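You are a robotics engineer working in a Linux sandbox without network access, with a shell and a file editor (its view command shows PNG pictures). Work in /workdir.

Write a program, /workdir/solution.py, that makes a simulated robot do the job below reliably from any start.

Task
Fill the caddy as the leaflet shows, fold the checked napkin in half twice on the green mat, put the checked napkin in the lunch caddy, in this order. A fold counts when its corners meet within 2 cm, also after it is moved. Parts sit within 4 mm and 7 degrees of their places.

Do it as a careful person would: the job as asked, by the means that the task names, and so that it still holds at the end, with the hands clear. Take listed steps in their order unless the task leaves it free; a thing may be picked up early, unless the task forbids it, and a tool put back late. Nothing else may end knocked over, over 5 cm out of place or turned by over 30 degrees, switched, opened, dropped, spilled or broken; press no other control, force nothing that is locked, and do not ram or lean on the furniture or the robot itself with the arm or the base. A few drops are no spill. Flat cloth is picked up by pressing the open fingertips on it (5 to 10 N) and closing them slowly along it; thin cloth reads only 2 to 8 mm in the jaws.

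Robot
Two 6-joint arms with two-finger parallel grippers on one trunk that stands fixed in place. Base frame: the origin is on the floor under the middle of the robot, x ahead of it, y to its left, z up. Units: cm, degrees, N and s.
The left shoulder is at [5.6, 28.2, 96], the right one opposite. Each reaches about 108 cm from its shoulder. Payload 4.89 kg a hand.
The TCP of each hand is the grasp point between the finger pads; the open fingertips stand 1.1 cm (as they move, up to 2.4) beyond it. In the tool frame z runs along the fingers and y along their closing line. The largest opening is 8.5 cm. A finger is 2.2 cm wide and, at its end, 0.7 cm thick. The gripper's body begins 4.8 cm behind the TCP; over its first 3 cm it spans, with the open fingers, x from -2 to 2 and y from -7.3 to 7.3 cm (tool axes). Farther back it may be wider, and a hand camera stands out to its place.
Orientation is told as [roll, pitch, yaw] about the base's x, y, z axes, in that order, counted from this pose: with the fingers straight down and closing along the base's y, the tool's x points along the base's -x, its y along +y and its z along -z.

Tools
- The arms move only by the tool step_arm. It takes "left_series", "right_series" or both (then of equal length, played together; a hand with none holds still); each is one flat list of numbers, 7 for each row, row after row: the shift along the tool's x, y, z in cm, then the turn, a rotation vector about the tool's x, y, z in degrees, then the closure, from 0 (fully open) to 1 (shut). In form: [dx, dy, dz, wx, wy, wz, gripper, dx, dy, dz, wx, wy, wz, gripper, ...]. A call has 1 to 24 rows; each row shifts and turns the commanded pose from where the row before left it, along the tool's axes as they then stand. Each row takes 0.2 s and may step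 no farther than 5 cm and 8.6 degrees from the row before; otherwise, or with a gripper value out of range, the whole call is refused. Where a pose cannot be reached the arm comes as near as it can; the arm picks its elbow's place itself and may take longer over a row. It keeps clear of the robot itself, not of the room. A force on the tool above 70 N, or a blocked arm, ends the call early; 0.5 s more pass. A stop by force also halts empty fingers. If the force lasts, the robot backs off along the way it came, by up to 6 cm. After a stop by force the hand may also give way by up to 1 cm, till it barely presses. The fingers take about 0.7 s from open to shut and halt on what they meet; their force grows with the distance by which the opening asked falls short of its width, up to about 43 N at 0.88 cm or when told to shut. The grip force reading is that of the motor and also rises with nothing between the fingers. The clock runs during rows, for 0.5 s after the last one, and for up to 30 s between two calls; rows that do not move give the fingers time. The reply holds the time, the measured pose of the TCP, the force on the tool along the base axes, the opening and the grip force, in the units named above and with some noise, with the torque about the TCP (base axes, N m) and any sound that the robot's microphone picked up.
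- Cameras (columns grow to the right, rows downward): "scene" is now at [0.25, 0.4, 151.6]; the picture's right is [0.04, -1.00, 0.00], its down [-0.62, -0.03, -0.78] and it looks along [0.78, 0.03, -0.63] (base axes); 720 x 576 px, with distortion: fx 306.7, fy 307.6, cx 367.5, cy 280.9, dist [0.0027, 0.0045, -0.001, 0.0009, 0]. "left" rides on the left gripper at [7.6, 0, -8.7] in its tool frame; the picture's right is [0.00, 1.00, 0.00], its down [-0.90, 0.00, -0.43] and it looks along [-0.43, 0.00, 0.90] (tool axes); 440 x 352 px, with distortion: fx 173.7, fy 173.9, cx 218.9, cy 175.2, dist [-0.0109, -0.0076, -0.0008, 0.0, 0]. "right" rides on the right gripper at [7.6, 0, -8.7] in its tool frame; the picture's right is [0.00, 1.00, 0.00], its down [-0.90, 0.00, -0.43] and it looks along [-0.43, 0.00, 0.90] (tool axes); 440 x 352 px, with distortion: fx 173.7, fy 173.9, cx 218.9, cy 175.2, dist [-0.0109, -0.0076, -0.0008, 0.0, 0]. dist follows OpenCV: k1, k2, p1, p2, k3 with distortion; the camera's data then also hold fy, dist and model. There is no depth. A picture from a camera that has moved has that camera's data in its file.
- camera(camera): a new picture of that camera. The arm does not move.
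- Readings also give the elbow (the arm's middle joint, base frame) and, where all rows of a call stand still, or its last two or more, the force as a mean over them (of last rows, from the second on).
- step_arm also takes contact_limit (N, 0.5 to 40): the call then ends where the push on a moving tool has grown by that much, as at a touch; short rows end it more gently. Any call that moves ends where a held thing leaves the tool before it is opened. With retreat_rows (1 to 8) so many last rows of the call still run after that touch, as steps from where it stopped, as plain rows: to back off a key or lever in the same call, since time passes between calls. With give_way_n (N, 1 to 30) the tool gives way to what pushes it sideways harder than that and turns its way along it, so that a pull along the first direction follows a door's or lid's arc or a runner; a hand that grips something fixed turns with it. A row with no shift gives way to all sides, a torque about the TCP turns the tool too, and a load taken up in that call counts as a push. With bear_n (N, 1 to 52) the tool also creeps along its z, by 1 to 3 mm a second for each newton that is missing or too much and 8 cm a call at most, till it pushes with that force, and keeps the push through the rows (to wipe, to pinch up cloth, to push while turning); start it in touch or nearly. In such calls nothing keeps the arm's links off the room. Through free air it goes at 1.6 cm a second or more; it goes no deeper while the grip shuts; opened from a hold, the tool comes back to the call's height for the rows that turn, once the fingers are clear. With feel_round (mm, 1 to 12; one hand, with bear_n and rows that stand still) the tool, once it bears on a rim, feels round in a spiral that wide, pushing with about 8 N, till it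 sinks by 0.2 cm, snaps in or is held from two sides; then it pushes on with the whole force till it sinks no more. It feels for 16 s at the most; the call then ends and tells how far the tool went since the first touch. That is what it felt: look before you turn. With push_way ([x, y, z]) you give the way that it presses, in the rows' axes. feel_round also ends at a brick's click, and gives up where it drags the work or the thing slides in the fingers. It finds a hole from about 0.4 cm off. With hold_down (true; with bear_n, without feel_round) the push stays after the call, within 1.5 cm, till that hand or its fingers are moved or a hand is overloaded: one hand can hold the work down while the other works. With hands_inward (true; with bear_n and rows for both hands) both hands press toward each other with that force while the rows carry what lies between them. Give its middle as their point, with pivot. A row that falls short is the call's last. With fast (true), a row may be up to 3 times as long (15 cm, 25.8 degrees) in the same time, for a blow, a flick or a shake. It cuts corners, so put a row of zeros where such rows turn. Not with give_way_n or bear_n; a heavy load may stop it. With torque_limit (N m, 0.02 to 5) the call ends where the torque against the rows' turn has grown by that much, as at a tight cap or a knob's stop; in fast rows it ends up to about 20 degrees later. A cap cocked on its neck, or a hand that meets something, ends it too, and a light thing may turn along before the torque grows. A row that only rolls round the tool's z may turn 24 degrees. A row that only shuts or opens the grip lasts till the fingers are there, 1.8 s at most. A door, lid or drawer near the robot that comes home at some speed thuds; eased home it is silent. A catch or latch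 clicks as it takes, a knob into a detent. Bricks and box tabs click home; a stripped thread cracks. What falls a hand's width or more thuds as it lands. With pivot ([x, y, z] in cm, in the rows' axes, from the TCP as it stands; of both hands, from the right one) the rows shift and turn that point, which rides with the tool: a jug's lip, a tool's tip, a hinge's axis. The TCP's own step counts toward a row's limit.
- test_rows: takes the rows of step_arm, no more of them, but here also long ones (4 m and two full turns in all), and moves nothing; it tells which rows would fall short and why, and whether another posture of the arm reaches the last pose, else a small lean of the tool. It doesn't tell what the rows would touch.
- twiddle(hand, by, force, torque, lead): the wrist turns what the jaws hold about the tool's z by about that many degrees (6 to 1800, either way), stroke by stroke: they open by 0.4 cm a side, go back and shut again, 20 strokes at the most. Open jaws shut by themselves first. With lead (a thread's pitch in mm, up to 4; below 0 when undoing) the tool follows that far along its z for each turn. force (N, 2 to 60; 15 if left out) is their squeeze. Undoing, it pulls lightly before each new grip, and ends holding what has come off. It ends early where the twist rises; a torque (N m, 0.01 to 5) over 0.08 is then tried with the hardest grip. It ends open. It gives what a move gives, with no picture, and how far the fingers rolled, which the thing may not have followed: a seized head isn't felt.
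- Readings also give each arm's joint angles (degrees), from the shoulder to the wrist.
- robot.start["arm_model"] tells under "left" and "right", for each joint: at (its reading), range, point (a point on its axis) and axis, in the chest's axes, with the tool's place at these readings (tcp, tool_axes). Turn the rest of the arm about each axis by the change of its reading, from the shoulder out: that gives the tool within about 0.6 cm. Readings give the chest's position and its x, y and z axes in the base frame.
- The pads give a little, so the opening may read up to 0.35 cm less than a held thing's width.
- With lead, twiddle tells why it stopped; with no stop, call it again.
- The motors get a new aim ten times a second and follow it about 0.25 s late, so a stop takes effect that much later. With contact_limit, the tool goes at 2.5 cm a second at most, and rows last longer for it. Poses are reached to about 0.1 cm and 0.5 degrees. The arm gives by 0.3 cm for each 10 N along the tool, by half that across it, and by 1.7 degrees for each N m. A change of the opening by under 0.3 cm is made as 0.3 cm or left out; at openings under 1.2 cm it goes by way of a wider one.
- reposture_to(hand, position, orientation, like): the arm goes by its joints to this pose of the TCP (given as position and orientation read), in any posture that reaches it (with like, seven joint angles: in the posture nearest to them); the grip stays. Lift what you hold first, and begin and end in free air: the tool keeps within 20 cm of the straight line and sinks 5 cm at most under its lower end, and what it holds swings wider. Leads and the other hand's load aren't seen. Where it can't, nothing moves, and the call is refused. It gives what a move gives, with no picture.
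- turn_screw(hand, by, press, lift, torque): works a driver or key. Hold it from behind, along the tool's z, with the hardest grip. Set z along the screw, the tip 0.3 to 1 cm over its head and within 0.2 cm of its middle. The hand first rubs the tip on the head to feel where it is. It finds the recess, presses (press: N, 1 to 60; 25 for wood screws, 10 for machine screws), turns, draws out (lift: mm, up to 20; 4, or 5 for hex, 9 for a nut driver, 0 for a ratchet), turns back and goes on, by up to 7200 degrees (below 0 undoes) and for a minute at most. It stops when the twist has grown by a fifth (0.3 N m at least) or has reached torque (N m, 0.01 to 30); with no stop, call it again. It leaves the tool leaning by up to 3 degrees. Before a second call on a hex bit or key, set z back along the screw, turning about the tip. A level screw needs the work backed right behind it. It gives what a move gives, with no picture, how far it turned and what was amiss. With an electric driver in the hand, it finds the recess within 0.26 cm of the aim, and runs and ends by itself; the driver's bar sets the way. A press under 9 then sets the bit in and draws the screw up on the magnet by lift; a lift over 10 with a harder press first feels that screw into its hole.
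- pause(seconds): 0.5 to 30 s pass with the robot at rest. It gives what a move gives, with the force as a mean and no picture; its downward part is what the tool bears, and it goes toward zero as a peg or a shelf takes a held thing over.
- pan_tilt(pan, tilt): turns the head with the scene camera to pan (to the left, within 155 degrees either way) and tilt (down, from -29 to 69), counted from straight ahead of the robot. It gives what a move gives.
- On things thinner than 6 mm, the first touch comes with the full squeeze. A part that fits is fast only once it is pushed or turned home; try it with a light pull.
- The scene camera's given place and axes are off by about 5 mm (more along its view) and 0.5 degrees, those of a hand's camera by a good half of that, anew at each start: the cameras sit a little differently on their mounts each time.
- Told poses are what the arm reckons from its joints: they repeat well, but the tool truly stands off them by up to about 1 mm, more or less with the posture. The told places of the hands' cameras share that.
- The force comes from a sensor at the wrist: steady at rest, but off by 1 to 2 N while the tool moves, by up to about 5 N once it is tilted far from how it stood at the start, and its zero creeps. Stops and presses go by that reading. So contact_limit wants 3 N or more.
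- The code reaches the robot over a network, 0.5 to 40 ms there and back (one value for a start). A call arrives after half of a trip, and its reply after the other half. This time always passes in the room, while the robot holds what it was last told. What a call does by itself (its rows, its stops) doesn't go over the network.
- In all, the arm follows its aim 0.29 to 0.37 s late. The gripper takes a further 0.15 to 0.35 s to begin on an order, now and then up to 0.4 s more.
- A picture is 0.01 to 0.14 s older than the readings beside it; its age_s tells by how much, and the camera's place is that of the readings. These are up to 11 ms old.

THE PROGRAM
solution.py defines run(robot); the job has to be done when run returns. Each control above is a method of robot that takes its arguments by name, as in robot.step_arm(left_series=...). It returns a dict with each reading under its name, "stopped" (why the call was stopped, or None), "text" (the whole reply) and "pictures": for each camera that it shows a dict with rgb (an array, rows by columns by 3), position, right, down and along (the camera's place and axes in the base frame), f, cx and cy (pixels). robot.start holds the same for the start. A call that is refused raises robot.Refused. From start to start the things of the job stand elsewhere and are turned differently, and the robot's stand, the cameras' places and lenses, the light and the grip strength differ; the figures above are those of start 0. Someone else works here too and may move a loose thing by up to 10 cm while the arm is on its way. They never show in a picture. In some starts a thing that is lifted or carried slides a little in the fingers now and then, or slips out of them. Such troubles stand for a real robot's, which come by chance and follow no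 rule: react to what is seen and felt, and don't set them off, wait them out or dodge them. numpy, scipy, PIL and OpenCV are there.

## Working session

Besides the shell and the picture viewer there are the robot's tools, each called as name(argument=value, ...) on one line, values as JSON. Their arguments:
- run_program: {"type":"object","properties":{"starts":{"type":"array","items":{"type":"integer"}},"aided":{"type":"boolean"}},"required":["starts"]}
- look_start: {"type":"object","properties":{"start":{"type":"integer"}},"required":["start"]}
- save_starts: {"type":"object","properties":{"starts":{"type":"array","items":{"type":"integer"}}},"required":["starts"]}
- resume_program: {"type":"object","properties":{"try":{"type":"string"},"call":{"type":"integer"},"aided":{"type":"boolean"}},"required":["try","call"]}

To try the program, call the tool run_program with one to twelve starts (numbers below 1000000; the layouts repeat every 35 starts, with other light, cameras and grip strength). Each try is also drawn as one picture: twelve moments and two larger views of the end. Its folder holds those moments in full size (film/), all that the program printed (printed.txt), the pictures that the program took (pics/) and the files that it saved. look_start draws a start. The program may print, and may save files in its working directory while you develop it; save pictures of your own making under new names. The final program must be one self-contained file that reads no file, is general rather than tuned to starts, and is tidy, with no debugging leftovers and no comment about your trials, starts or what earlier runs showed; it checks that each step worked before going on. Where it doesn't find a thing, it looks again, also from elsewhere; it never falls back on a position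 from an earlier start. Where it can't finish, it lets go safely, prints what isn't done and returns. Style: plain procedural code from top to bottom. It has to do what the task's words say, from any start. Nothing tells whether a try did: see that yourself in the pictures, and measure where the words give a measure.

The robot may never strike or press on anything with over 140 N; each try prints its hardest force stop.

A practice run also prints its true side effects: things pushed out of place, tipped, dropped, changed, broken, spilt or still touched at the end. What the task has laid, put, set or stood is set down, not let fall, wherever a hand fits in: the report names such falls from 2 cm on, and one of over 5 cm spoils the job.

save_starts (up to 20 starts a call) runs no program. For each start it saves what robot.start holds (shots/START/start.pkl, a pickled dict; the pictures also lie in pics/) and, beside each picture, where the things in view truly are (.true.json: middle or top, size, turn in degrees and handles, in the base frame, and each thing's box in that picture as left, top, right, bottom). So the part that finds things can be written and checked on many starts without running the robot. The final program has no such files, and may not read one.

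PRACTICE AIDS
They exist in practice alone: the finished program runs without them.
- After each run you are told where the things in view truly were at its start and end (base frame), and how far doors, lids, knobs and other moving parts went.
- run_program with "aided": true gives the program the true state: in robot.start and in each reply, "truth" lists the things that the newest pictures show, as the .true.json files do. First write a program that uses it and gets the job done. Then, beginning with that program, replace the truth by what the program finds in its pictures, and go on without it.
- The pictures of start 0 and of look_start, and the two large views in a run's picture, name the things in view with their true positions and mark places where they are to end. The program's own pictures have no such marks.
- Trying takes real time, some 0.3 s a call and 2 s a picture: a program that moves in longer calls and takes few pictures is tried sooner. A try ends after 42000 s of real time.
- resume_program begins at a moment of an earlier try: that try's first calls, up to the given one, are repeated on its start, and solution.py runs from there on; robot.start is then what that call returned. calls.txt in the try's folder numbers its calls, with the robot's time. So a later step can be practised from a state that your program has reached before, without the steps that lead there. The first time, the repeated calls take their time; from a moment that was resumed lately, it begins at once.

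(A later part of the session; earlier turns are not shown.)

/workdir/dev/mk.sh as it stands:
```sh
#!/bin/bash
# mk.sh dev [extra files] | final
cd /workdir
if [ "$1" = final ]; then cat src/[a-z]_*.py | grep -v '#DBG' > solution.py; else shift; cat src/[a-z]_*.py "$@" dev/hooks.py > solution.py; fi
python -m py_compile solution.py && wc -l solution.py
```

```bash
cd /workdir && cat src/d_fill.py
```

```text
# ---------------------------------------------------------------- filling the caddy

def seat_of(hole, level):
    return on_caddy([*HOLES[hole][:2], level])


def depth_of(level):
    """How deep a part whose foot stands so high is sunk in the block, or in the cup under it."""
    return BLOCK_TOP - FLOOR if level == FLOOR else 0.9


def seated_bodies():
    return [(kind, seat_of(hole, level), UP) for kind, hole, level in LEAFLET[:state['seated']]]


def posts_of(bodies):
    """Upright cylinders (x, y, radius, top) that stand for the caddy and these parts."""
    length, width = CADDY_HALF - 0.4
    wall = [(x, y, RIM) for x in np.arange(-length, BLOCK_FRONT, 1) for y in (-width, width)]
    wall += [(-length, y, RIM) for y in np.arange(-width, width, 1)]
    block = [(x, y, BLOCK_TOP) for x in np.linspace(BLOCK_FRONT + 2, length - 1.6, 4) for y in np.linspace(-9.3, 9.3, 7)]
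    posts = [(x, y, 0.5, top) for x, y, top in on_caddy(wall)] + [(x, y, 2.0, top) for x, y, top in on_caddy(block)]
    for kind, foot, axis in bodies:
        part = PARTS[kind]
        posts.append((*foot[:2], part['radius'], foot[2] + part['height']))
    return np.array(posts)


def look_from(robot, place, tilt, heading):
    """A picture from the right hand at a place in the caddy's frame."""
    travel(robot, 'right', on_caddy(place), hand_axes(tilt, heading + state['caddy'][2]), WIDE)
    return take(robot)


def find_caddy(robot):
    """Look over the table, from one place after another, till the caddy is found."""
    for y in (-13, -35, 10, 30):
        travel(robot, 'right', [74, y, state['table'] + 30], hand_axes(5))
        pic = take(robot)
        rough = spot_caddy(pic)
        if rough is not None:
            state['caddy'] = rough
            if track_caddy(pic, seated_bodies(), (1.5, 1.5, 3)):
                return True
    return False


def learn_camera(robot):
    """Calibrate the right camera on the caddy's holes; gives the pictures taken, or None."""
    views = [((-6, 0, 28), 5, 0), ((6, 0, 20), 18, 0), ((9, -7, 17), 25, -55), ((10, 0, 15), 38, 5), ((8, 6, 17), 25, 70)]
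    for _ in range(3):
        if find_caddy(robot):
            pics = [look_from(robot, *view) for view in views]
            if calibrate(pics) and all(track_caddy(pic, []) for pic in pics[:2]):
                return pics[:1]
    return None


def survey(robot, pics=()):
    """Find the parts that are still to be seated, from more and more places; gives the kinds that are missing."""
    wanted = [kind for kind, _, _ in LEAFLET[state['seated']:]]
    pics = list(pics) or [look_from(robot, (-6, 0, 28), 5, 0)]
    if not track_caddy(pics[0], seated_bodies()):
        if not find_caddy(robot):
            return []
        pics = [look_from(robot, (-6, 0, 28), 5, 0)]
    rounds = [[((-8, -20, 22), 18, 10), ((-8, 18, 22), 22, 25)],
              [((-16, 24, 20), 15, -10), ((-16, 0, 20), 15, 0), ((-16, -26, 20), 15, 10)],
              [((4, -24, 20), 25, 10), ((4, 22, 20), 35, 20)]]
    for views in rounds:
        pics += [look_from(robot, *view) for view in views]
        state['loose'] = find_parts(pics, wanted, seated_bodies())
        if len(state['loose']) == len(wanted):
            break
    report_loose()  #DBG
    return [kind for kind in wanted if wanted.count(kind) > [name for name, _, _ in state['loose']].count(kind)]


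def plan_grasp(kind, seat):
    """The loose part of this kind, and the tilt and headings to pick and to seat it, that leave the most room."""
    part, best = PARTS[kind], (0.1, None)
    around_seat = posts_of([body for body in seated_bodies() if np.linalg.norm(body[1][:2] - seat[:2]) > 1])

    def options(foot, tilt, slack, posts):
        grasp = foot + UP * part['hold']
        top = np.array([*grasp[:2], state['table'] + part['hold'] + 11.5])
        return [(clearance(grasp, axes, 2 * part['radius'] + slack, posts), heading)
                for heading in range(-80, 111, 5) for axes in [hand_axes(tilt, heading)]
                if min(spare_reach('right', grasp, axes), spare_reach('right', top, axes)) > 0.8]

    for tilt in (20, 26, 32, 38):
        seatings = [option for option in options(seat, tilt, 0.9, around_seat) if -50 <= option[1] <= 65]
        if not seatings:
            continue
        seat_room, seat_heading = max(seatings, key=lambda option: min(option[0], 1.2) - 0.002 * abs(option[1] - 10))
        for index, (name, foot, _) in enumerate(state['loose']):
            if name == kind:
                others = posts_of(seated_bodies() + state['loose'][:index] + state['loose'][index + 1:])
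                for room, heading in options(foot, tilt, 1.8, others):
                    worth = min(seat_room, room, 1.2) + 0.2 * min(room, 2) - 0.002 * abs(heading - seat_heading) - 0.008 * (tilt - 20)
                    if worth > best[0]:
                        best = (worth, (index, tilt, heading, seat_heading))
    return best[1]


def still_there(pic, index, span):
    """Where a loose part stands by this picture, or None if it isn't at its place any more."""
    kind, foot, axis = state['loose'][index]
    views = views_of([pic], foot, state['loose'] + seated_bodies())
    foot, share = fit_standing(views, kind, foot, span)
    colour = colour_score(views, kind, foot, axis)
    log('there', kind, foot - state['loose'][index][1], share, colour)  #DBG
    return foot if share > 0.35 and colour > 0.12 and share + colour > 0.7 else None


def others_moved(pic, index):
    """Whether a part near the one to be picked has left the place where the picture should show it."""
    for kind, foot, axis in state['loose']:
        if 1 < np.linalg.norm(foot - state['loose'][index][1]) < 18:
            views = views_of([pic], foot, state['loose'] + seated_bodies())
            pixels = part_edges(pic, kind, foot, axis)[0]
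            oblique = np.linalg.norm(foot[:2] - pic['position'][:2]) > 9
            if oblique and pick(views[0][1], pixels).mean() > 0.9 and colour_score(views, kind, foot, axis) < 0.15:
                log('OTHER MOVED', kind, foot)  #DBG
                return True
    return False


def holding(kind):
    return reading('right', 'grip_width') > 2 * PARTS[kind]['radius'] - 0.55 and reading('right', 'gripper_force') > 5


def pick_up(robot, index, axes):
    """Grasp a loose part; gives its foot and axis in the tool's frame, or None if it wasn't there to grasp."""
    kind, foot, _ = state['loose'][index]
    part = PARTS[kind]
    travel(robot, 'right', [*foot[:2], state['table'] + part['hold'] + 10.5], axes, 2 * part['radius'] + 1.8)
    pic = take(robot)
    foot = still_there(pic, index, 0.8)
    if foot is None or others_moved(pic, index):
        return None
    for _ in range(2):
        state['loose'][index] = (kind, foot, UP)
        if move(robot, {'right': [(foot + UP * part['hold'], axes)]}, step=1.0, contact_limit=10):
            return None
        foot = still_there(take(robot), index, 0.5)
        if foot is None:
            return None
        if np.linalg.norm(foot + UP * part['hold'] - measured('right')[0]) < 0.35:
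            break
    set_jaws(robot, ['right'], [2 * part['radius'] - 0.7])
    log('grip', reading('right', 'grip_width'), reading('right', 'gripper_force'))  #DBG
    if not holding(kind):
        set_jaws(robot, ['right'], [2 * part['radius'] + 1.8])
        return None
    del state['loose'][index]
    position, axes = measured('right')
    return (axes.T @ (foot - position)) * [1, 0, 1], axes.T @ UP


def carrying_pose(grasp, foot, heading):
    """The hand's pose that holds a part, with this foot and axis in the tool's frame, upright at foot."""
    axes = hand_axes(np.degrees(np.arctan2(-grasp[1][0], -grasp[1][2])), heading)
    return foot - axes @ grasp[0], axes


def held_pose(grasp):
    position, axes = measured('right')
    return position + axes @ grasp[0], axes @ grasp[1]


def carry(robot, kind, grasp, goal, heading):
    """Lift the held part and bring it over goal by the way that lets it stay lowest; False if it was lost."""
    foot = held_pose(grasp)[0]
    start = np.array([*foot[:2], bearing(np.cross(measured('right')[1][:, 1], UP))])
    end = np.array([*goal[:2], heading])
    posts = posts_of(seated_bodies() + state['loose'])
    bends = on_caddy([(x, y, 0) for x in (-13, -6, 1) for y in (-16, -8, 0, 8, 16)])
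    best = (np.inf, None, None)
    for bend in [(start + end) / 2] + [np.array([x, y, (start[2] + heading) / 2]) for x, y, _ in bends]:
        way = np.vstack([np.linspace(start, bend, 10), np.linspace(bend, end, 10)])
        gaps = np.linalg.norm(way[:, None, :2] - posts[:, :2], axis=2).min(0) - posts[:, 2] - PARTS[kind]['radius']
        height = max(posts[gaps < 1.5, 3].max(initial=0) + 2.6, goal[2] + 1.5, foot[2])
        toll = 0.04 * np.linalg.norm(np.diff(way[:, :2], axis=0), axis=1).sum()
        while height + toll < best[0]:
            if all(clearance(*carrying_pose(grasp, np.array([x, y, height]), turn), state['width']['right'] + 0.7, posts) > 1
                   for x, y, turn in way):
                best = (height + toll, height, bend)
            height += 0.5
    route = [carrying_pose(grasp, np.array([x, y, best[1]]), turn) for x, y, turn in (start, best[2], end)]
    log('carry', kind, 'height', best[1] - state['table'], 'bend', best[2])  #DBG
    lost = move(robot, {'right': route[:1]}, step=1.5, rest=0) or move(robot, {'right': route[1:]}, step=2.5, rest=2)
    return not lost and holding(kind)


def lower(robot, grasp, goal, heading, depth):
    """Lower the held part toward goal, the last depth by touch; gives how far short of goal it stopped."""
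    over = carrying_pose(grasp, goal + UP * (depth + 0.6), heading)
    move(robot, {'right': [over]}, step=1.5, contact_limit=6)
    if np.linalg.norm(measured('right')[0] - over[0]) < 0.5:
        if np.linalg.norm((measured('right')[0] - over[0])[:2]) > 0.06:
            move(robot, {'right': [over]}, rest=0)
        move(robot, {'right': [carrying_pose(grasp, goal - UP * 0.5, heading)]}, step=0.25, rest=0, contact_limit=5)
    return held_pose(grasp)[0][2] - goal[2]


def release(robot, kind):
    set_jaws(robot, ['right'], [2 * PARTS[kind]['radius'] + 0.9])
    position, axes = measured('right')
    move(robot, {'right': [within_reach('right', [*position[:2], state['table'] + 17], axes)]}, step=2.5, rest=2)


def free_spot(kind, grasp, heading):
    """The place on the mat beside the caddy that has the most room for a held part and the hand."""
    posts = posts_of(seated_bodies() + state['loose'])
    spots = on_caddy([(x, y, 0) for x in range(-14, 1, 2) for y in (-22, -20, -18, -16, *range(16, 31, 2))])

    def room(spot):
        pose = carrying_pose(grasp, spot, heading)
        beside = (np.linalg.norm(posts[:, :2] - spot[:2], axis=1) - posts[:, 2]).min() - PARTS[kind]['radius']
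        return min(beside, clearance(*pose, 2 * PARTS[kind]['radius'] + 1.8, posts), spare_reach('right', pose[0] + UP * 11, pose[1]))

    return max(spots, key=room)


def set_aside(robot, kind, grasp, heading):
    """Stand the held part on a free place of the mat."""
    spot = free_spot(kind, grasp, heading)
    log('SET ASIDE', kind, spot)  #DBG
    if carry(robot, kind, grasp, spot, heading):
        lower(robot, grasp, spot, heading, 2.0)
    release(robot, kind)


def insert(robot, grasp, heading, kind, hole, level):
    """Put the held part in its place; True once it has gone all the way down and has been let go."""
    depth = depth_of(level)
    ahead = turned(UP, heading)[:, 0]
    if not carry(robot, kind, grasp, seat_of(hole, level) + UP * (depth + 1.0), heading):
        return False
    for nudge, margin in ((0, 0.2), (0, 0.05), (0.2, 1), (-0.2, 1), (0.4, 1), (-0.4, 1)):
        pic = take(robot)
        pose = fit_held(pic, kind, *held_pose(grasp), margin)
        if not track_caddy(pic, seated_bodies() + [(kind, *pose)]):
            break
        position, axes = measured('right')
        grasp = (axes.T @ (pose[0] - position), axes.T @ pose[1])
        seat = seat_of(hole, level) + nudge * ahead
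        if spare_reach('right', *carrying_pose(grasp, seat + UP * (depth + 1.5), heading)) < 0.3:
            break
        short = lower(robot, grasp, seat, heading, depth)
        log('lowered', kind, 'short', short, reading('right', 'force'), reading('right', 'grip_width'))  #DBG
        if short < 0.4 * depth + 0.1 or not holding(kind):
            release(robot, kind)
            return True
        shift(robot, ['right'], UP * 1.5, step=1.0, rest=2)
    if holding(kind):
        set_aside(robot, kind, grasp, heading)
    return False


def sits_right(pic, kind, hole, level):
    """Whether the picture shows a part at its place in the caddy."""
    seat = seat_of(hole, level)
    foot, share = fit_standing(views_of([pic], seat, seated_bodies()), kind, seat, 0.2, depth_of(level))
    height, radius, colour = PARTS[kind]['patches'][-1]
    top = ring(seat, UP, height, radius, np.linspace(-0.7, 0.7, 7), pic['position'] - seat)
    coloured = pick(pic['colours'][colour], project(pic, top)).mean()
    log('sits', kind, foot - seat, share, coloured)  #DBG
    return share > 0.38 and coloured > 0.2 and np.linalg.norm(foot - seat) < 0.45


def seat_part(robot, kind, hole, level):
    """Pick a part of this kind and put it in its place; True once it is seen to sit there."""
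    for _ in range(7):
        plan = plan_grasp(kind, seat_of(hole, level))
        log('PLAN', kind, plan and (state['loose'][plan[0]][1], plan[1:]))  #DBG
        if plan is not None:
            index, tilt, heading, seat_heading = plan
            grasp = pick_up(robot, index, hand_axes(tilt, heading))
            if grasp is not None and insert(robot, grasp, seat_heading, kind, hole, level):
                if sits_right(take(robot), kind, hole, level):
                    return True
        robot.pause(seconds=2)
        log('RETRY', kind)  #DBG
        if kind in survey(robot) and sits_right(look_from(robot, (*HOLES[hole][:2], 18), 25, 10), kind, hole, level):
            return True
    return False


def fill_caddy(robot):
    """Seat the parts in the leaflet's order; True if all of them sit."""
    pics = learn_camera(robot)
    if pics is None:
        return False
    survey(robot, pics)
    while state['seated'] < len(LEAFLET) and seat_part(robot, *LEAFLET[state['seated']]):
        state['seated'] += 1
    return state['seated'] == len(LEAFLET)
```

```bash
cd /workdir && cat src/e_napkin.py src/z_run.py
```

```text
# ---------------------------------------------------------------- seeing the napkin

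def from_above(pic, image, grid):
    """An image of the picture's size, resampled on a level grid; zero where the picture shows nothing."""
    pixels = project(pic, grid).astype(np.float32)
    return cv2.remap(np.asarray(image * pic['free'], np.float32), pixels[..., 0], pixels[..., 1], cv2.INTER_LINEAR)


def cloth_border(pic, low, high, height=0.15):
    """The border of the checked cloth within a stretch of the mat: its points, and which are in free view; or None."""
    pitch = 0.15
    grid = table_grid(low, high, pitch, height)
    red, white = (from_above(pic, pic['colours'][name], grid) for name in ('red', 'grey'))
    mask = (red + white * cv2.dilate((red > 0.5).astype(np.uint8), np.ones((25, 25))) > 0.5).astype(np.uint8)
    brush = cv2.getStructuringElement(cv2.MORPH_ELLIPSE, (5, 5))
    mask = cv2.morphologyEx(cv2.morphologyEx(mask, cv2.MORPH_CLOSE, brush), cv2.MORPH_OPEN, brush)
    labels = cv2.connectedComponents(mask)[1]
    redness = np.bincount(labels.ravel(), (red * mask).ravel())
    if redness.max() * pitch ** 2 < 15:
        return None
    patch = (labels == redness.argmax()).astype(np.uint8)
    columns, rows = max(cv2.findContours(patch, cv2.RETR_EXTERNAL, cv2.CHAIN_APPROX_NONE)[0], key=len)[:, 0].T
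    in_view = cv2.erode(from_above(pic, 1, grid), np.ones((7, 7)))[rows, columns] > 0.99
    return grid[rows, columns, :2].astype(np.float32), in_view


def napkin_in(pic):
    """The outline of the napkin on the mat, with its corners counter-clockwise from the near right one; or None."""
    border = cloth_border(pic, (state['edge'] + 0.6, caddy_side() - 8), state['caddy'][:2] + [42, 72])
    if border is None:
        return None
    points, in_view = border
    corners = cv2.boxPoints(cv2.minAreaRect(points)).astype(float)
    corners = corners[np.argsort([bearing(corner - corners.mean(0)) for corner in corners])]
    for reach in (2.0, 1.0, 0.5):
        lines = []
        for first, second in zip(corners, np.roll(corners, -1, 0)):
            along, length = unit(second - first), np.linalg.norm(second - first)
            ahead, aside = (points - first) @ along, (points - first) @ [along[1], -along[0]]
            near = in_view & (np.abs(aside) < reach) & (ahead > 1) & (ahead < length - 1)
            if near.sum() > 25:
                along, first = cv2.fitLine(points[near], cv2.DIST_L1, 0, 0.01, 0.01).reshape(2, 2)
            lines.append([along[1], -along[0], along[1] * first[0] - along[0] * first[1]])
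        lines = np.array(lines)
        corners = np.array([np.linalg.lstsq(lines[[k - 1, k], :2], lines[[k - 1, k], 2], rcond=None)[0] for k in range(4)])
    stray = [abs(cv2.pointPolygonTest(corners.astype(np.float32), point.tolist(), True)) for point in points[in_view]]
    return dict(corners=corners, seen=in_view.mean(), stray=np.percentile(stray + [0], 97),
                overhangs=np.sum(points[:, 0] < state['edge'] + 0.9) > 30)


def size_of(corners):
    """How deep and how wide an outline is."""
    return np.linalg.norm(np.roll(corners, -1, 0) - corners, axis=1).reshape(2, 2).mean(0)


def corners_if(napkin, depth, width):
    """The corners, with those beyond the table's edge, if the napkin lies flat and has this size; or None."""
    if napkin is None or napkin['stray'] > 1.5:
        return None
    corners = napkin['corners'].copy()
    if napkin['overhangs'] and size_of(corners)[0] < depth:
        corners[[0, 3]] = corners[[1, 2]] - depth * unit(corners[1] + corners[2] - corners[0] - corners[3])
    return corners if np.abs(size_of(corners) - [depth, width]).max() < 1.8 else None


def lies_there(pic, corners):
    """Whether the picture shows the napkin's checks inside each side of an outline that it has a good view of."""
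    inward = np.array([unit(corners.mean(0) - corner) for corner in corners])
    sides = np.hstack([np.linspace(inner, np.roll(inner, -1, 0), 30, axis=1)
                       for inner in (corners + 1.8 * inward, corners + 3.9 * inward)])
    points = np.dstack([sides, np.full(sides.shape[:2], state['table'] + 0.2)])
    pixels, rays = project(pic, points), pic['position'] - points
    seen = pick(pic['free'], pixels) * (rays[..., 2] > 0.35 * np.linalg.norm(rays, axis=-1))
    red = (pick(pic['colours']['red'], pixels) * seen).sum(1)
    log('lies there', red / np.maximum(seen.sum(1), 1), seen.sum(1))  #DBG
    return bool(np.all((seen.sum(1) < 20) | (red > 0.15 * seen.sum(1))))


def far_corner(pic, expected):
    """The far right corner of the cloth on the mat, looked for near a place; that place if it doesn't show."""
    border = cloth_border(pic, expected - [7, 3], expected + [9, 12], 0.0)
    if border is None:
        return expected
    x, y = border[0][border[1]].T
    far, right = (x > x.max() - 1) & (y < y.min() + 7), (y < y.min() + 1) & (x > x.max() - 5)
    log('far corner', np.median(x[far]), np.median(y[right]), far.sum(), right.sum())  #DBG
    return np.array([np.median(x[far]), np.median(y[right])]) if far.sum() > 25 and right.sum() > 15 else expected


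def caddy_side():
    """How far to the left the caddy reaches."""
    return on_caddy([(x * CADDY_HALF[0], CADDY_HALF[1], 0) for x in (-1, 1)])[:, 1].max()


def viewing_pose(hand, spot, distance):
    """The most upright pose within reach from which a hand's camera sees a spot on the mat past the fingers."""
    for tilt in range(0, 46, 3):
        axes = hand_axes(tilt, bearing(spot - ARM_BASE[hand][:2]))
        position = [*spot, state['table']] - axes @ (np.array([7.6, 0, -8.7]) + distance * unit([-0.17, 0, 1]))
        if spare_reach(hand, position, axes) > 1.5:
            break
    return position, axes


def stand_by(robot, hand):
    """Take an empty hand up and out of the other one's way and view."""
    place, heading = ((-14, 62, 22), -60) if hand == 'left' else ((-20, -6, 22), 50)
    travel(robot, hand, on_caddy(place), hand_axes(0, heading), WIDE)


def look_at_napkin(robot, hand, spot, distance=38.0):
    """The napkin's outline, looked for at a spot and then around it till it is wholly in view; or None."""
    stand_by(robot, 'left' if hand == 'right' else 'right')
    napkin = None
    for offset in ((0, 0), (0, 0), (-10, -15), (5, 15), (0, 0)):
        aim = napkin['corners'].mean(0) if napkin else spot + offset
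        travel(robot, hand, *viewing_pose(hand, aim, distance), WIDE)
        napkin = napkin_in(take(robot, hand))
        log('napkin', napkin and [size_of(napkin['corners'])] + [napkin[key] for key in ('seen', 'stray', 'overhangs')], napkin and napkin['corners'].round(1).tolist())  #DBG
        if napkin and napkin['seen'] > 0.85:
            break
        distance += 4
    return napkin


# ---------------------------------------------------------------- handling the napkin

def tip_pose(tip, axes, width=0.0):
    """The hand's pose that has the middle of its fingertips at a place."""
    return np.asarray(tip, float) - axes[:, 2] * tip_depth(width), axes


def leaning(hand, lean):
    """Tool axes with the fingers closing ahead, pointing ahead by lean and a little toward the other hand."""
    return turned([0, 1, 0], -lean) @ hand_axes(8, -90 if hand == 'left' else 90)


def find_table_edge(robot):
    """See where the mat begins, left of the caddy, and feel for the table's edge before it; True once found."""
    y = caddy_side() + 5
    travel(robot, 'right', *viewing_pose('right', np.array([state['caddy'][0] - 18, y + 6]), 36), WIDE)
    pic = take(robot)
    grid = table_grid((state['caddy'][0] - 40, y), (state['caddy'][0], y + 14), 0.2)
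    green = from_above(pic, pic['colours']['mat'], grid).sum(1) / np.maximum(from_above(pic, 1, grid).sum(1), 10)
    mat_edge = grid[np.argmax(gaussian_filter1d(green, 2) > 0.5), 0, 0]
    axes = turned([0, 1, 0], -65) @ hand_axes(0, 90)
    travel(robot, 'right', *tip_pose([mat_edge - 8, y, state['table'] + 12], axes), 0)
    move(robot, {'right': [tip_pose([mat_edge - 4, y, state['table'] - 1.2], axes)]}, step=1.0, contact_limit=8)
    touched = shift(robot, ['right'], [5, 0, 0], step=0.2, rest=0, contact_limit=4)
    state['edge'] = (measured('right')[0] + axes[:, 2] * tip_depth(0))[0]
    log('mat edge', mat_edge, 'table edge', state['edge'], state['caddy'][0] - 22.3)  #DBG
    shift(robot, ['right'], [-4, 0, 0])
    return touched is not None and -3.5 < state['edge'] - mat_edge < 0.5


def drag(robot, corners, stations):
    """Press the left fingertips on the cloth at the first station (x, y, heading) and slide it through the others."""
    for tilt in (0, 10, 20, 30):
        poses = [tip_pose([x, y, state['table'] + 1.0], hand_axes(tilt, heading), WIDE) for x, y, heading in stations]
        if spare_reach('left', poses[0][0] + UP * 9, poses[0][1]) > 1:
            break
    stand_by(robot, 'right')
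    travel(robot, 'left', poses[0][0] + UP * 9, poses[0][1], WIDE, 10)
    if not lies_there(take(robot, 'left'), corners):
        return
    move(robot, {'left': poses[:1]}, step=2.0)
    shift(robot, ['left'], UP * -1.8, step=0.25, rest=0, contact_limit=4)
    set_jaws(robot, ['left'], [WIDE] * 3, bear_n=8)
    log('pressed', reading('left', 'position'), reading('left', 'force'))  #DBG
    for position, axes in poses[1:]:
        move(robot, {'left': [([*position[:2], measured('left')[0][2]], axes)]}, step=1.5, bear_n=8)
    shift(robot, ['left'], UP * 6, step=2.0, rest=0)


def bring_to_edge(robot, corners, quarters):
    """Turn the napkin clockwise by quarters and slide it till its near side hangs over; gives its corners, or None."""
    size = np.maximum(np.round(size_of(corners) / (NAPKIN / 2)), 1) * NAPKIN / 2
    depth, width = np.roll(size, quarters)
    radius = np.hypot(depth, width) / 2
    goal = np.array([state['edge'] - OVERHANG + depth / 2, caddy_side() + 10 + width / 3])
    for _ in range(5):
        centre = corners.mean(0)
        skew = bearing(corners[1] + corners[2] - corners[0] - corners[3])
        if not quarters and abs(centre[0] - goal[0]) + abs(np.radians(skew)) * width / 2 < 0.65 and abs(centre[1] - goal[1]) < 1.5:
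            return corners
        if quarters:
            pivot = (state['edge'] + radius + 1, caddy_side() + radius + 3.5)
            headings = np.linspace(90 * quarters - 90, -90, 3)
            stations = [(*centre, headings[0] + skew), *[(*pivot, heading) for heading in headings], (*goal, -90)]
        else:
            back = depth / 4 * np.clip((centre[0] - goal[0]) / 5, 0, 1)
            stations = [(*centre - back * turned(UP, skew)[:2, 0], skew), (*goal - [back, 0], 0)]
        drag(robot, corners, stations)
        napkin = look_at_napkin(robot, 'right', goal)
        if napkin and napkin['overhangs']:
            quarters = 0
        corners = corners_if(napkin, *(size if quarters else (depth, width)))
        if corners is None:
            break
    return None


def sweep(robot, spots, stations, **options):
    """Take both hands' fingertips through stations (ahead of their spots, height, lean); True if they hold cloth."""
    move(robot, {hand: [tip_pose([spot[0] + ahead, spot[1], state['table'] + height], leaning(hand, lean))
                        for ahead, height, lean in stations] for hand, spot in spots.items()}, **options)
    return all(reading(hand, 'grip_width') > 0.06 for hand in HANDS)


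def scooping(hand, spot, ahead, height, width):
    """The pose and opening that have a hand's lower fingertip so far ahead of its spot and so high over the mat."""
    axes = leaning(hand, 52)
    lower = np.array([spot[0] + ahead, spot[1], state['table'] + height])
    return (*tip_pose(lower + axes[:, 1] * np.sign(axes[2, 1]) * width / 2, axes, width), width)


def put_back(robot, spots, stations=()):
    """Lay what the hands still hold back at the table's edge, and draw the fingers out from under it."""
    log('PUT BACK', [reading(hand, 'grip_width') for hand in HANDS]); peek(robot)  #DBG
    for station in (*stations, (-2, 4, 50), (0, 0.3, 52)):
        sweep(robot, spots, [station], step=1.2)
    stations = [*np.linspace((0, 0, 1.5), (0, -2, 5), 5), *np.linspace((0, -2, 5), (-5, -2, 5), 4)]
    for _ in range(2):
        if not play(robot, {hand: [scooping(hand, spots[hand], *station) for station in stations] for hand in HANDS}):
            break
    shift(robot, HANDS, UP * 12)


def take_edge(robot, corners):
    """Take the overhanging side by its faces, near both corners; gives the fingertips' spots, or None."""
    bite = state['edge'] - 0.45 - corners[[0, 3], 0].max()
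    spots = {'right': corners[0] + [bite, INSET], 'left': corners[3] + [bite, -INSET]}
    for hand in ('right', 'left'):
        travel(robot, hand, *scooping(hand, spots[hand], -3, 6, 6), 10)
    if not lies_there(take(robot), corners):
        return None
    for leg in ([(-3, -1.3)], [(-1.8, -2.6), (0, -2.6)]):
        move(robot, {hand: [scooping(hand, spots[hand], *place, 6)[:2] for place in leg] for hand in HANDS}, step=1.2)
    peek(robot, 'right')  #DBG
    stations = [*np.linspace((0, -2.6, 6), (0, 0, 4), 5), *np.linspace((0, 0, 4), (0, 0, 1.4), 5), *[(0, 0, 0)] * 4]
    play(robot, {hand: [scooping(hand, spots[hand], *station) for station in stations] for hand in HANDS})
    note(robot, 'taken')  #DBG
    if sweep(robot, spots, [(0, 3, 50)], step=1.2, rest=0):
        return spots
    put_back(robot, spots)
    return None


def halve(robot, corners, thickness):
    """Lift the overhanging side and lay it on the far one, which stays on the mat."""
    spots = take_edge(robot, corners)
    if spots is None:
        return
    bite = spots['right'][0] - corners[0][0] + 0.35
    hang = NAPKIN / 2 - bite
    if not sweep(robot, spots, [(-1.5, hang, 25)], step=1.2, rest=2):
        return put_back(robot, spots)
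    note(robot, 'lifted')  #DBG
    corner = far_corner(take(robot), corners[1] - [9.5, 0])
    ends = {hand: corner + spot - spots['right'] + [-bite, INSET - 0.2] for hand, spot in spots.items()}
    if not sweep(robot, ends, [(-hang, hang, 15), (-5, 5.5, 0)], step=1.2, rest=2):
        return put_back(robot, spots, [(2, hang, 20)])
    note(robot, 'over')  #DBG
    drift = far_corner(take(robot), corner) - corner
    ends = {hand: end + drift for hand, end in ends.items()}
    for lean in (-12, -8, -4, 0, 4):
        if spare_reach('right', *tip_pose([*ends['right'], state['table']], leaning('right', lean))) > 0.8:
            break
    log('lean', lean, 'bite', bite)  #DBG
    sweep(robot, ends, [(0, 0.6 + thickness, lean)], step=1.0)
    note(robot, 'down')  #DBG
    set_jaws(robot, HANDS, [1.8, 1.8])
    note(robot, 'open')  #DBG
    sweep(robot, ends, [(1.5, 3 + thickness, lean + 4), (2.5, 8, lean + 10)], step=1.0)
    note(robot, 'FOLDED')  #DBG


def fold_napkin(robot):
    """Fold the napkin in half twice; gives its corners then, or None."""
    napkin = look_at_napkin(robot, 'left', state['caddy'][:2] + [10, 38])
    half = NAPKIN / 2
    for _ in range(6):
        for size, quarters, thickness in (((NAPKIN, NAPKIN), 0, 0.4), ((half, NAPKIN), 1, 0.8), ((NAPKIN, half), 0, 0.8)):
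            corners = corners_if(napkin, *size)
            if corners is not None:
                break
        else:
            return None
        corners = bring_to_edge(robot, corners, quarters)
        if corners is not None:
            halve(robot, corners, thickness)
        napkin = look_at_napkin(robot, 'right', np.array([state['edge'] + 12, caddy_side() + 18]), 34)
        corners = corners_if(napkin, half, half)
        if corners is not None and not napkin['overhangs']:
            return corners
    return None


def lay_in_tray(robot, corners):
    """Take the folded napkin by its overhanging side, let it hang, and lay it in the tray from the far end."""
    spots = take_edge(robot, corners)
    if spots is None:
        return
    hang = NAPKIN / 2 - OVERHANG
    held = sweep(robot, spots, [(2.5, hang + RIM + 2, 20)], step=1.2, rest=2)
    note(robot, 'lifted')  #DBG
    track_caddy(take(robot), seated_bodies())
    middle = np.mean(list(spots.values()), axis=0)
    ends = {hand: on_caddy([-10.8, spot[1] - middle[1], 0])[:2] for hand, spot in spots.items()}
    held = held and sweep(robot, ends, [(hang, hang + RIM + 2, 20)], step=2.0, rest=2)
    note(robot, 'over')  #DBG
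    sweep(robot, ends, [(hang, hang + FLOOR + 0.6, 20), (hang - 4, hang + FLOOR - 2, 22), (0, FLOOR + 1.3, 23)], step=1.2)
    note(robot, 'down')  #DBG
    set_jaws(robot, HANDS, [1.5, 1.5])
    sweep(robot, ends, [(-1.8, FLOOR + 3.2, 18), (-2.5, 10, 15)], step=1.0)
    note(robot, 'STOWED')  #DBG


def napkin_in_tray(robot):
    """Whether the napkin is seen to lie flat in the caddy's tray."""
    stand_by(robot, 'left')
    travel(robot, 'right', *viewing_pose('right', on_caddy([-6, 0, 0])[:2], 30), WIDE)
    pic = take(robot)
    track_caddy(pic, seated_bodies())
    tray = on_caddy([(x, y, 0) for x in (1 - CADDY_HALF[0], BLOCK_FRONT) for y in (1 - CADDY_HALF[1], CADDY_HALF[1] - 1)])[:, :2]
    border = cloth_border(pic, tray.min(0), tray.max(0), FLOOR + 1.2)
    log('in tray', border and cv2.contourArea(border[0]))  #DBG
    return border is not None and cv2.contourArea(border[0]) > 0.75 * (NAPKIN / 2) ** 2


def stow_napkin(robot, corners):
    """Put the folded napkin in the caddy, held by the side where all its layers end; True once it lies there."""
    quarters = 2
    for _ in range(3):
        corners = bring_to_edge(robot, corners, quarters)
        if corners is None:
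            break
        lay_in_tray(robot, corners)
        if napkin_in_tray(robot):
            return True
        corners, quarters = corners_if(look_at_napkin(robot, 'right', corners.mean(0)), NAPKIN / 2, NAPKIN / 2), 0
        if corners is None:
            break
    return False


# ---------------------------------------------------------------- the job

def do_job(robot):
    """Take the steps in their order; gives what is left undone."""
    move(robot, {'left': [([58, 50, 104], hand_axes())]})
    if not fill_caddy(robot):
        return 'filling the caddy, folding the napkin and putting it in the caddy'
    corners = fold_napkin(robot) if find_table_edge(robot) else None
    if corners is None:
        return 'folding the napkin and putting it in the caddy'
    if not stow_napkin(robot, corners):
        return 'putting the napkin in the caddy'
    return None


def run(robot):
    state.update({'reply': robot.start, 'width': {hand: WIDE for hand in HANDS}, 'mount': np.zeros(6), 'table': 74.0,
                  'mat colour': np.array([120, 145, 105], np.float32), 'seated': 0, 'loose': []})
    undone = do_job(robot)
    print(f'Not done: {undone}.' if undone else 'Done.')
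```

```bash
cd /workdir && dev/mk.sh final && cat dev/xd.py dev/hooks.py dev/ev.sh && ls runs | tail -5
```

```text
1156 solution.py


def peek(robot, cam='scene'):
    robot.camera(camera=cam)
def note(robot, tag):
    tips = [(measured(h)[0] + measured(h)[1][:, 2] * tip_depth(max(reading(h, 'grip_width'), 0))).round(1) for h in HANDS]
    log(tag, 'w', [reading(h, 'grip_width') for h in HANDS], tips); peek(robot)


# ---- development hooks
import pickle as _pickle, time as _time
np.set_printoptions(precision=2, suppress=True, linewidth=200)
_KIND = {'enamel cup': 'cup', 'oil bottle': 'oil', 'salt shaker': 'salt', 'pepper shaker': 'pepper', 'dill shaker': 'dill', 'match safe': 'matches'}
_dev = {'calls': 0, 'truth': [], 'file': None}
def _fmt(a):
    if isinstance(a, (float, np.floating)): return f'{a:.2f}'
    if isinstance(a, (tuple, list)): return '(' + ' '.join(_fmt(b) for b in a) + ')'
    return str(a)
def log(*a):
    with open('log.txt', 'a') as f: f.write(f"{_dev['calls']:3d} {state['reply'].get('time_s', 0):6.1f} " + ' '.join(_fmt(b) for b in a) + '\n')
def report_loose():
    log('LOOSE', [(k, f[:2], a[2]) for k, f, a in state['loose']])
class _Proxy:
    def __init__(s, robot): s.r = robot; s.start = robot.start; s.Refused = robot.Refused
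    def __getattr__(s, name):
        def call(**k):
            _dev['calls'] += 1
            r = getattr(s.r, name)(**k)
            if name == 'camera':
                tr = r.get('truth'); tr = (tr['things'] if isinstance(tr, dict) else tr) or []
                _dev['truth'] = tr
                _pickle.dump({'pic': r['pictures'][k['camera']], 'cam': k['camera'], 'truth': tr, 'state': {a: b for a, b in state.items() if a != 'reply'},
                              'r': {a: b for a, b in state['reply'].items() if a not in ('pictures', 'truth')}}, open(f"c{_dev['calls']:03d}.pkl", 'wb'))
                for t in tr:
                    if t['name'] in _KIND and 'centre' in t and k['camera'] == 'right':
                        p, A = measured('right'); d = np.array(t['centre']) - p
                        if np.linalg.norm(d) < 5.5 or t['tilt'] > 2: log('   true', _KIND[t['name']], t['centre'], 'rel', d, 'tilt', t['tilt'], 'yaw', t['yaw'])
                    if t['name'] == 'checked napkin' and state['seated'] == 9:
                        c = np.array(t['own_corners']); dd = lambda i, j: float(np.linalg.norm(c[i] - c[j]))
                        log('   true napkin', t['own_corners'], 'top', t['top_z'], 'open', t['lies_open'], 'pairs', dd(0, 3), dd(1, 2), 'all', max(dd(i, j) for i in range(4) for j in range(4)))
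            else:
                heard = [l for l in r.get('text', '').split('\n') if 'thud' in l or 'click' in l or 'sound' in l]
                if heard: log('HEARD', heard)
            return r
        return call
_run = run
def run(robot):
    t = _time.time()
    try: _run(_Proxy(robot))
    finally: log('END real', _time.time() - t)
#!/bin/bash
for d in "$@"; do echo "== $d $(tail -1 $d/printed.txt)"; grep -E 'STOP|STRAYED.*\(.+\)|RETRY|HEARD|SET ASIDE|OTHER|PUT BACK|END' $d/log.txt | cut -c1-150; done
026_start18
026_start200
026_start201
026_start43
026_start46
```

run_program(starts=[302,304,306,313])

```text
start 302: the program ran to its end; ended at 552 s after 290 calls; force stops 0; side effects: none; picture: runs/027_start302/film.png
truly, at the start (base frame, cm): salt shaker middle [70.2, 9.0, 77.3], turned -87.0 degrees; pepper shaker middle [91.0, 8.1, 77.3], turned -67.0 degrees; dill shaker middle [78.2, 16.5, 77.3], turned -81.0 degrees; match safe middle [72.1, -34.9, 77.8], turned -68.0 degrees; oil bottle middle [78.9, -24.9, 78.8], turned -104.0 degrees; enamel cup middle [70.4, 20.7, 76.5], turned -99.0 degrees; enamel cup middle [80.2, 9.1, 76.5], turned -90.0 degrees; enamel cup middle [69.7, -26.6, 76.5], turned -86.0 degrees; enamel cup middle [81.9, -33.4, 76.5], turned -81.0 degrees; checked napkin middle [92.0, 33.9, 74.0], its own corners [[77.0, 48.8, 74.2], [77.0, 19.0, 74.0], [107.0, 18.9, 74.0], [107.0, 49.0, 74.0]], 100% lying open; green mat top [102.5, 3.5, 74.0], turned -90.0 degrees; lunch caddy top [74.2, -8.0, 74.6], turned -90.0 degrees; lunch caddy middle [80.5, -8.0, 76.0], turned -90.0 degrees; wing nut middle [94.0, 52.0, 76.9], turned -10.0 degrees; nylon washer middle [94.0, 57.0, 76.9], turned 180.0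 degrees; crank handle middle [99.0, 51.9, 77.5], turned 180.0 degrees
truly, at the end (base frame, cm): salt shaker middle [88.4, 0.0, 77.9], turned -87.0 degrees; pepper shaker middle [88.4, -5.4, 77.9], turned -56.0 degrees; dill shaker middle [88.5, -10.7, 77.9], turned -80.0 degrees; match safe middle [88.4, -16.2, 78.4], turned -68.0 degrees; oil bottle middle [94.6, -15.4, 79.4], turned -104.0 degrees; enamel cup middle [94.6, -0.6, 77.1], turned -94.0 degrees; enamel cup middle [94.5, -8.2, 81.2], turned -96.0 degrees; enamel cup middle [94.5, -8.1, 77.1], turned 162.0 degrees; enamel cup middle [94.4, -0.6, 81.2], turned -116.0 degrees; checked napkin middle [73.5, -7.0, 75.0], its own corners [[66.4, -0.5, 74.6], [67.1, -0.5, 74.7], [67.4, 0.4, 74.9], [66.5, -0.3, 74.6]], 25% lying open; green mat top [102.5, 3.5, 74.0], turned -90.0 degrees; lunch caddy top [74.2, -8.0, 74.6], turned -90.0 degrees; lunch caddy middle [80.5, -8.0, 76.0], turned -90.0 degrees; nylon washer middle [94.0, 57.0, 76.9], turned 180.0 degrees; wing nut middle [94.0, 52.0, 76.9], turned -10.0 degrees; axle spacer middle [94.0, 62.0, 76.7], turned 180.0 degrees
Done.

start 304: the program ran to its end; ended at 473 s after 243 calls; force stops 0; side effects: none; picture: runs/027_start304/film.png
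truly, at the start (base frame, cm): salt shaker middle [74.7, 0.2, 77.3], turned -90.0 degrees; pepper shaker middle [93.6, -1.2, 77.3], turned -89.0 degrees; dill shaker middle [82.0, 5.9, 77.3], turned -95.0 degrees; match safe middle [76.0, -45.0, 77.8], turned -90.0 degrees; oil bottle middle [89.0, -36.6, 78.8], turned -61.0 degrees; enamel cup middle [74.3, 10.4, 76.5], turned -73.0 degrees; enamel cup middle [83.1, -0.7, 76.5], turned -103.0 degrees; enamel cup middle [74.6, -38.0, 76.5], turned -90.0 degrees; enamel cup middle [82.7, -43.5, 76.5], turned -90.0 degrees; checked napkin middle [97.0, 23.9, 74.0], its own corners [[82.0, 38.8, 74.2], [82.0, 9.0, 74.0], [112.0, 8.9, 74.0], [112.0, 39.0, 74.0]], 100% lying open; green mat top [107.5, -6.5, 74.0], turned -90.0 degrees; lunch caddy top [79.2, -18.0, 74.6], turned -90.0 degrees; lunch caddy middle [85.5, -18.0, 76.0], turned -90.0 degrees
truly, at the end (base frame, cm): salt shaker middle [93.4, -9.9, 77.9], turned -90.0 degrees; pepper shaker middle [93.4, -15.3, 77.9], turned -99.0 degrees; dill shaker middle [93.3, -20.7, 77.9], turned -95.0 degrees; match safe middle [93.4, -26.2, 78.4], turned -90.0 degrees; oil bottle middle [99.6, -25.4, 79.4], turned -62.0 degrees; enamel cup middle [99.4, -10.6, 77.1], turned -72.0 degrees; enamel cup middle [99.4, -18.0, 81.2], turned -163.0 degrees; enamel cup middle [99.4, -10.6, 81.2], turned -46.0 degrees; enamel cup middle [99.5, -17.9, 77.1], turned -92.0 degrees; checked napkin middle [79.4, -17.4, 75.0], its own corners [[72.6, -10.9, 74.6], [72.5, -11.1, 74.7], [73.2, -10.1, 74.8], [72.7, -10.6, 74.6]], 24% lying open; green mat top [107.5, -6.5, 74.0], turned -90.0 degrees; lunch caddy top [79.2, -18.0, 74.6], turned -90.0 degrees; lunch caddy middle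 [85.5, -18.0, 76.0], turned -90.0 degrees; nylon washer middle [99.0, 47.0, 76.9], turned 180.0 degrees; wing nut middle [99.0, 42.0, 76.9], turned -10.0 degrees; axle spacer middle [99.0, 52.0, 76.7], turned 180.0 degrees
Done.

start 306: the program ran to its end; ended at 470 s after 245 calls; force stops 0; side effects: none; picture: runs/027_start306/film.png
truly, at the start (base frame, cm): salt shaker middle [66.9, 6.5, 77.3], turned -105.0 degrees; pepper shaker middle [90.9, 2.9, 77.3], turned -80.0 degrees; dill shaker middle [76.4, 9.5, 77.3], turned -83.0 degrees; match safe middle [71.0, -40.0, 77.8], turned -90.0 degrees; oil bottle middle [81.7, -30.2, 78.8], turned -102.0 degrees; enamel cup middle [67.9, 15.4, 76.5], turned -57.0 degrees; enamel cup middle [77.7, 3.3, 76.5], turned -90.0 degrees; enamel cup middle [71.1, -32.7, 76.5], turned -77.0 degrees; enamel cup middle [80.6, -37.8, 76.5], turned -114.0 degrees; checked napkin middle [92.0, 28.9, 74.0], its own corners [[77.0, 43.8, 74.2], [77.0, 14.0, 74.0], [107.0, 13.9, 74.0], [107.0, 44.0, 74.0]], 100% lying open; green mat top [102.5, -1.5, 74.0], turned -90.0 degrees; lunch caddy top [74.2, -13.0, 74.6], turned -90.0 degrees; lunch caddy middle [80.5, -13.0, 76.0], turned -90.0 degrees
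truly, at the end (base frame, cm): salt shaker middle [88.4, -4.8, 77.9], turned -105.0 degrees; pepper shaker middle [88.5, -10.2, 77.9], turned -66.0 degrees; dill shaker middle [88.4, -15.6, 77.9], turned -82.0 degrees; match safe middle [88.4, -21.1, 78.4], turned -90.0 degrees; oil bottle middle [94.5, -20.3, 79.4], turned -101.0 degrees; enamel cup middle [94.5, -5.5, 77.1], turned -82.0 degrees; enamel cup middle [94.4, -12.9, 81.2], turned -115.0 degrees; enamel cup middle [94.5, -5.5, 81.2], turned -23.0 degrees; enamel cup middle [94.5, -12.9, 77.1], turned -138.0 degrees; checked napkin middle [73.6, -12.3, 75.0], its own corners [[66.8, -6.0, 74.7], [67.2, -6.5, 75.0], [67.3, -5.3, 75.2], [66.7, -5.6, 74.6]], 25% lying open; green mat top [102.5, -1.5, 74.0], turned -90.0 degrees; lunch caddy top [74.2, -13.0, 74.6], turned -90.0 degrees; lunch caddy middle [80.5, -13.0, 76.0], turned -90.0 degrees; nylon washer middle [94.0, 52.0, 76.9], turned 180.0 degrees; wing nut middle [94.0, 47.0, 76.9], turned -10.0 degrees; axle spacer middle [94.0, 57.0, 76.7], turned 180.0 degrees
Done.

start 313: the program ran to its end; ended at 440 s after 252 calls; force stops 0; side effects: none; picture: runs/027_start313/film.png
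truly, at the start (base frame, cm): salt shaker middle [69.7, 1.2, 77.3], turned -80.0 degrees; pepper shaker middle [87.8, -0.7, 77.3], turned -90.0 degrees; dill shaker middle [78.5, 5.7, 77.3], turned -90.0 degrees; match safe middle [68.9, -44.5, 77.8], turned -93.0 degrees; oil bottle middle [84.1, -35.8, 78.8], turned -80.0 degrees; enamel cup middle [69.8, 9.4, 76.5], turned -92.0 degrees; enamel cup middle [79.6, -1.1, 76.5], turned -102.0 degrees; enamel cup middle [72.1, -37.9, 76.5], turned -87.0 degrees; enamel cup middle [80.9, -43.1, 76.5], turned -80.0 degrees; checked napkin middle [92.0, 23.9, 74.0], its own corners [[77.0, 38.8, 74.2], [77.0, 9.0, 74.0], [107.0, 8.9, 74.0], [107.0, 39.0, 74.0]], 100% lying open; green mat top [102.5, -6.5, 74.0], turned -90.0 degrees; lunch caddy top [74.2, -18.0, 74.6], turned -90.0 degrees; lunch caddy middle [80.5, -18.0, 76.0], turned -90.0 degrees
truly, at the end (base frame, cm): salt shaker middle [88.5, -9.9, 77.9], turned -79.0 degrees; pepper shaker middle [88.4, -15.3, 77.9], turned -94.0 degrees; dill shaker middle [79.6, -17.9, 76.2], turned -94.0 degrees; match safe middle [68.9, -44.5, 77.8], turned -93.0 degrees; oil bottle middle [94.6, -25.4, 79.4], turned -80.0 degrees; enamel cup middle [94.4, -18.0, 77.1], turned -57.0 degrees; enamel cup middle [94.4, -18.0, 81.2], turned -126.0 degrees; enamel cup middle [94.4, -10.7, 81.2], turned -122.0 degrees; enamel cup middle [94.5, -10.6, 77.1], turned -95.0 degrees; checked napkin middle [92.0, 23.9, 74.0], its own corners [[77.0, 38.8, 74.2], [77.0, 9.0, 74.0], [107.0, 8.9, 74.0], [107.0, 39.0, 74.0]], 100% lying open; green mat top [102.5, -6.5, 74.0], turned -90.0 degrees; lunch caddy top [74.2, -18.0, 74.6], turned -90.0 degrees; lunch caddy middle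 [80.5, -18.0, 76.0], turned -90.0 degrees; loon t-shirt middle [116.3, -33.1, 76.6], its own corners (two of the hem, then the upper outer ends) [[118.6, -38.6, 74.6], [113.9, -36.0, 74.2], [119.6, -32.1, 74.1], [101.7, -33.2, 74.7]], the middle of its top edge [112.5, -29.1, 74.2], 20% lying open; lunch caddy leaflet middle [128.5, -1.2, 87.3], turned -88.0 degrees
Not done: filling the caddy, folding the napkin and putting it in the caddy.
```

```bash
cd /workdir && ls runs/027_start313 runs/027_start313/pics | head -120 && cat runs/027_start313/calls.txt | cut -c1-200 | sed -n 85,150p
```

```text
runs/027_start313:
calls.txt
film
film.png
pics
printed.txt
solution.py

runs/027_start313/pics:
000_left.json
000_left.png
000_right.json
000_right.png
000_scene.json
000_scene.png
004_right.json
004_right.png
006_right.json
006_right.png
008_right.json
008_right.png
011_right.json
011_right.png
013_right.json
013_right.png
016_right.json
016_right.png
018_right.json
018_right.png
021_right.json
021_right.png
024_right.json
024_right.png
027_right.json
027_right.png
032_right.json
032_right.png
039_right.json
039_right.png
042_right.json
042_right.png
045_right.json
045_right.png
050_right.json
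050_right.png
057_right.json
057_right.png
060_right.json
060_right.png
063_right.json
063_right.png
068_right.json
068_right.png
075_right.json
075_right.png
078_right.json
078_right.png
080_right.json
080_right.png
085_right.json
085_right.png
091_right.json
091_right.png
094_right.json
094_right.png
096_right.json
096_right.png
101_right.json
101_right.png
107_right.json
107_right.png
109_right.json
109_right.png
112_right.json
112_right.png
116_right.json
116_right.png
122_right.json
122_right.png
124_right.json
124_right.png
127_right.json
127_right.png
131_right.json
131_right.png
137_right.json
137_right.png
139_right.json
139_right.png
142_right.json
142_right.png
150_right.json
150_right.png
152_right.json
152_right.png
154_right.json
154_right.png
156_right.json
156_right.png
158_right.json
158_right.png
161_right.json
161_right.png
163_right.json
163_right.png
165_right.json
165_right.png
167_right.json
167_right.png
171_right.json
171_right.png
173_right.json
173_right.png
175_right.json
175_right.png
177_right.json
177_right.png
179_right.json
179_right.png
182_right.json
85 157.4 s camera
86 160.9 s step_arm
87 161.0 s camera
88 166.2 s step_arm
89 166.2 s camera
90 168.5 s step_arm
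91 170.3 s step_arm
92 173.4 s step_arm
93 173.4 s camera
94 175.8 s step_arm
95 179.3 s step_arm
96 180.6 s step_arm
97 182.7 s step_arm
98 182.7 s camera
99 184.9 s step_arm
100 184.9 s camera
101 190.2 s step_arm
102 190.2 s camera
103 191.8 s step_arm
104 193.7 s step_arm
105 197.4 s step_arm
106 197.4 s camera
107 199.8 s step_arm
108 203.4 s step_arm
109 204.7 s step_arm
110 206.8 s step_arm
111 206.8 s camera
112 209.6 s step_arm
113 209.6 s camera
114 214.8 s step_arm
115 214.9 s camera
116 216.5 s step_arm
117 218.5 s step_arm
118 221.7 s step_arm
119 224.2 s pause
120 225.1 s step_arm
121 227.4 s step_arm
122 227.5 s camera
123 229.9 s step_arm
124 229.9 s camera
125 233.1 s step_arm
126 233.2 s camera
127 236.2 s step_arm
128 236.3 s camera
129 238.7 s step_arm
130 238.7 s camera
131 241.3 s step_arm
132 241.3 s camera
133 244.9 s step_arm
134 245.0 s camera
135 248.6 s step_arm
136 248.6 s camera
137 252.8 s step_arm
138 252.8 s camera
139 255.6 s pause
140 257.7 s step_arm
141 257.8 s camera
142 260.2 s step_arm
143 260.2 s camera
144 263.4 s step_arm
145 263.4 s camera
146 266.6 s step_arm
147 266.6 s camera
148 269.0 s step_arm
149 269.0 s camera
150 271.6 s step_arm
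```

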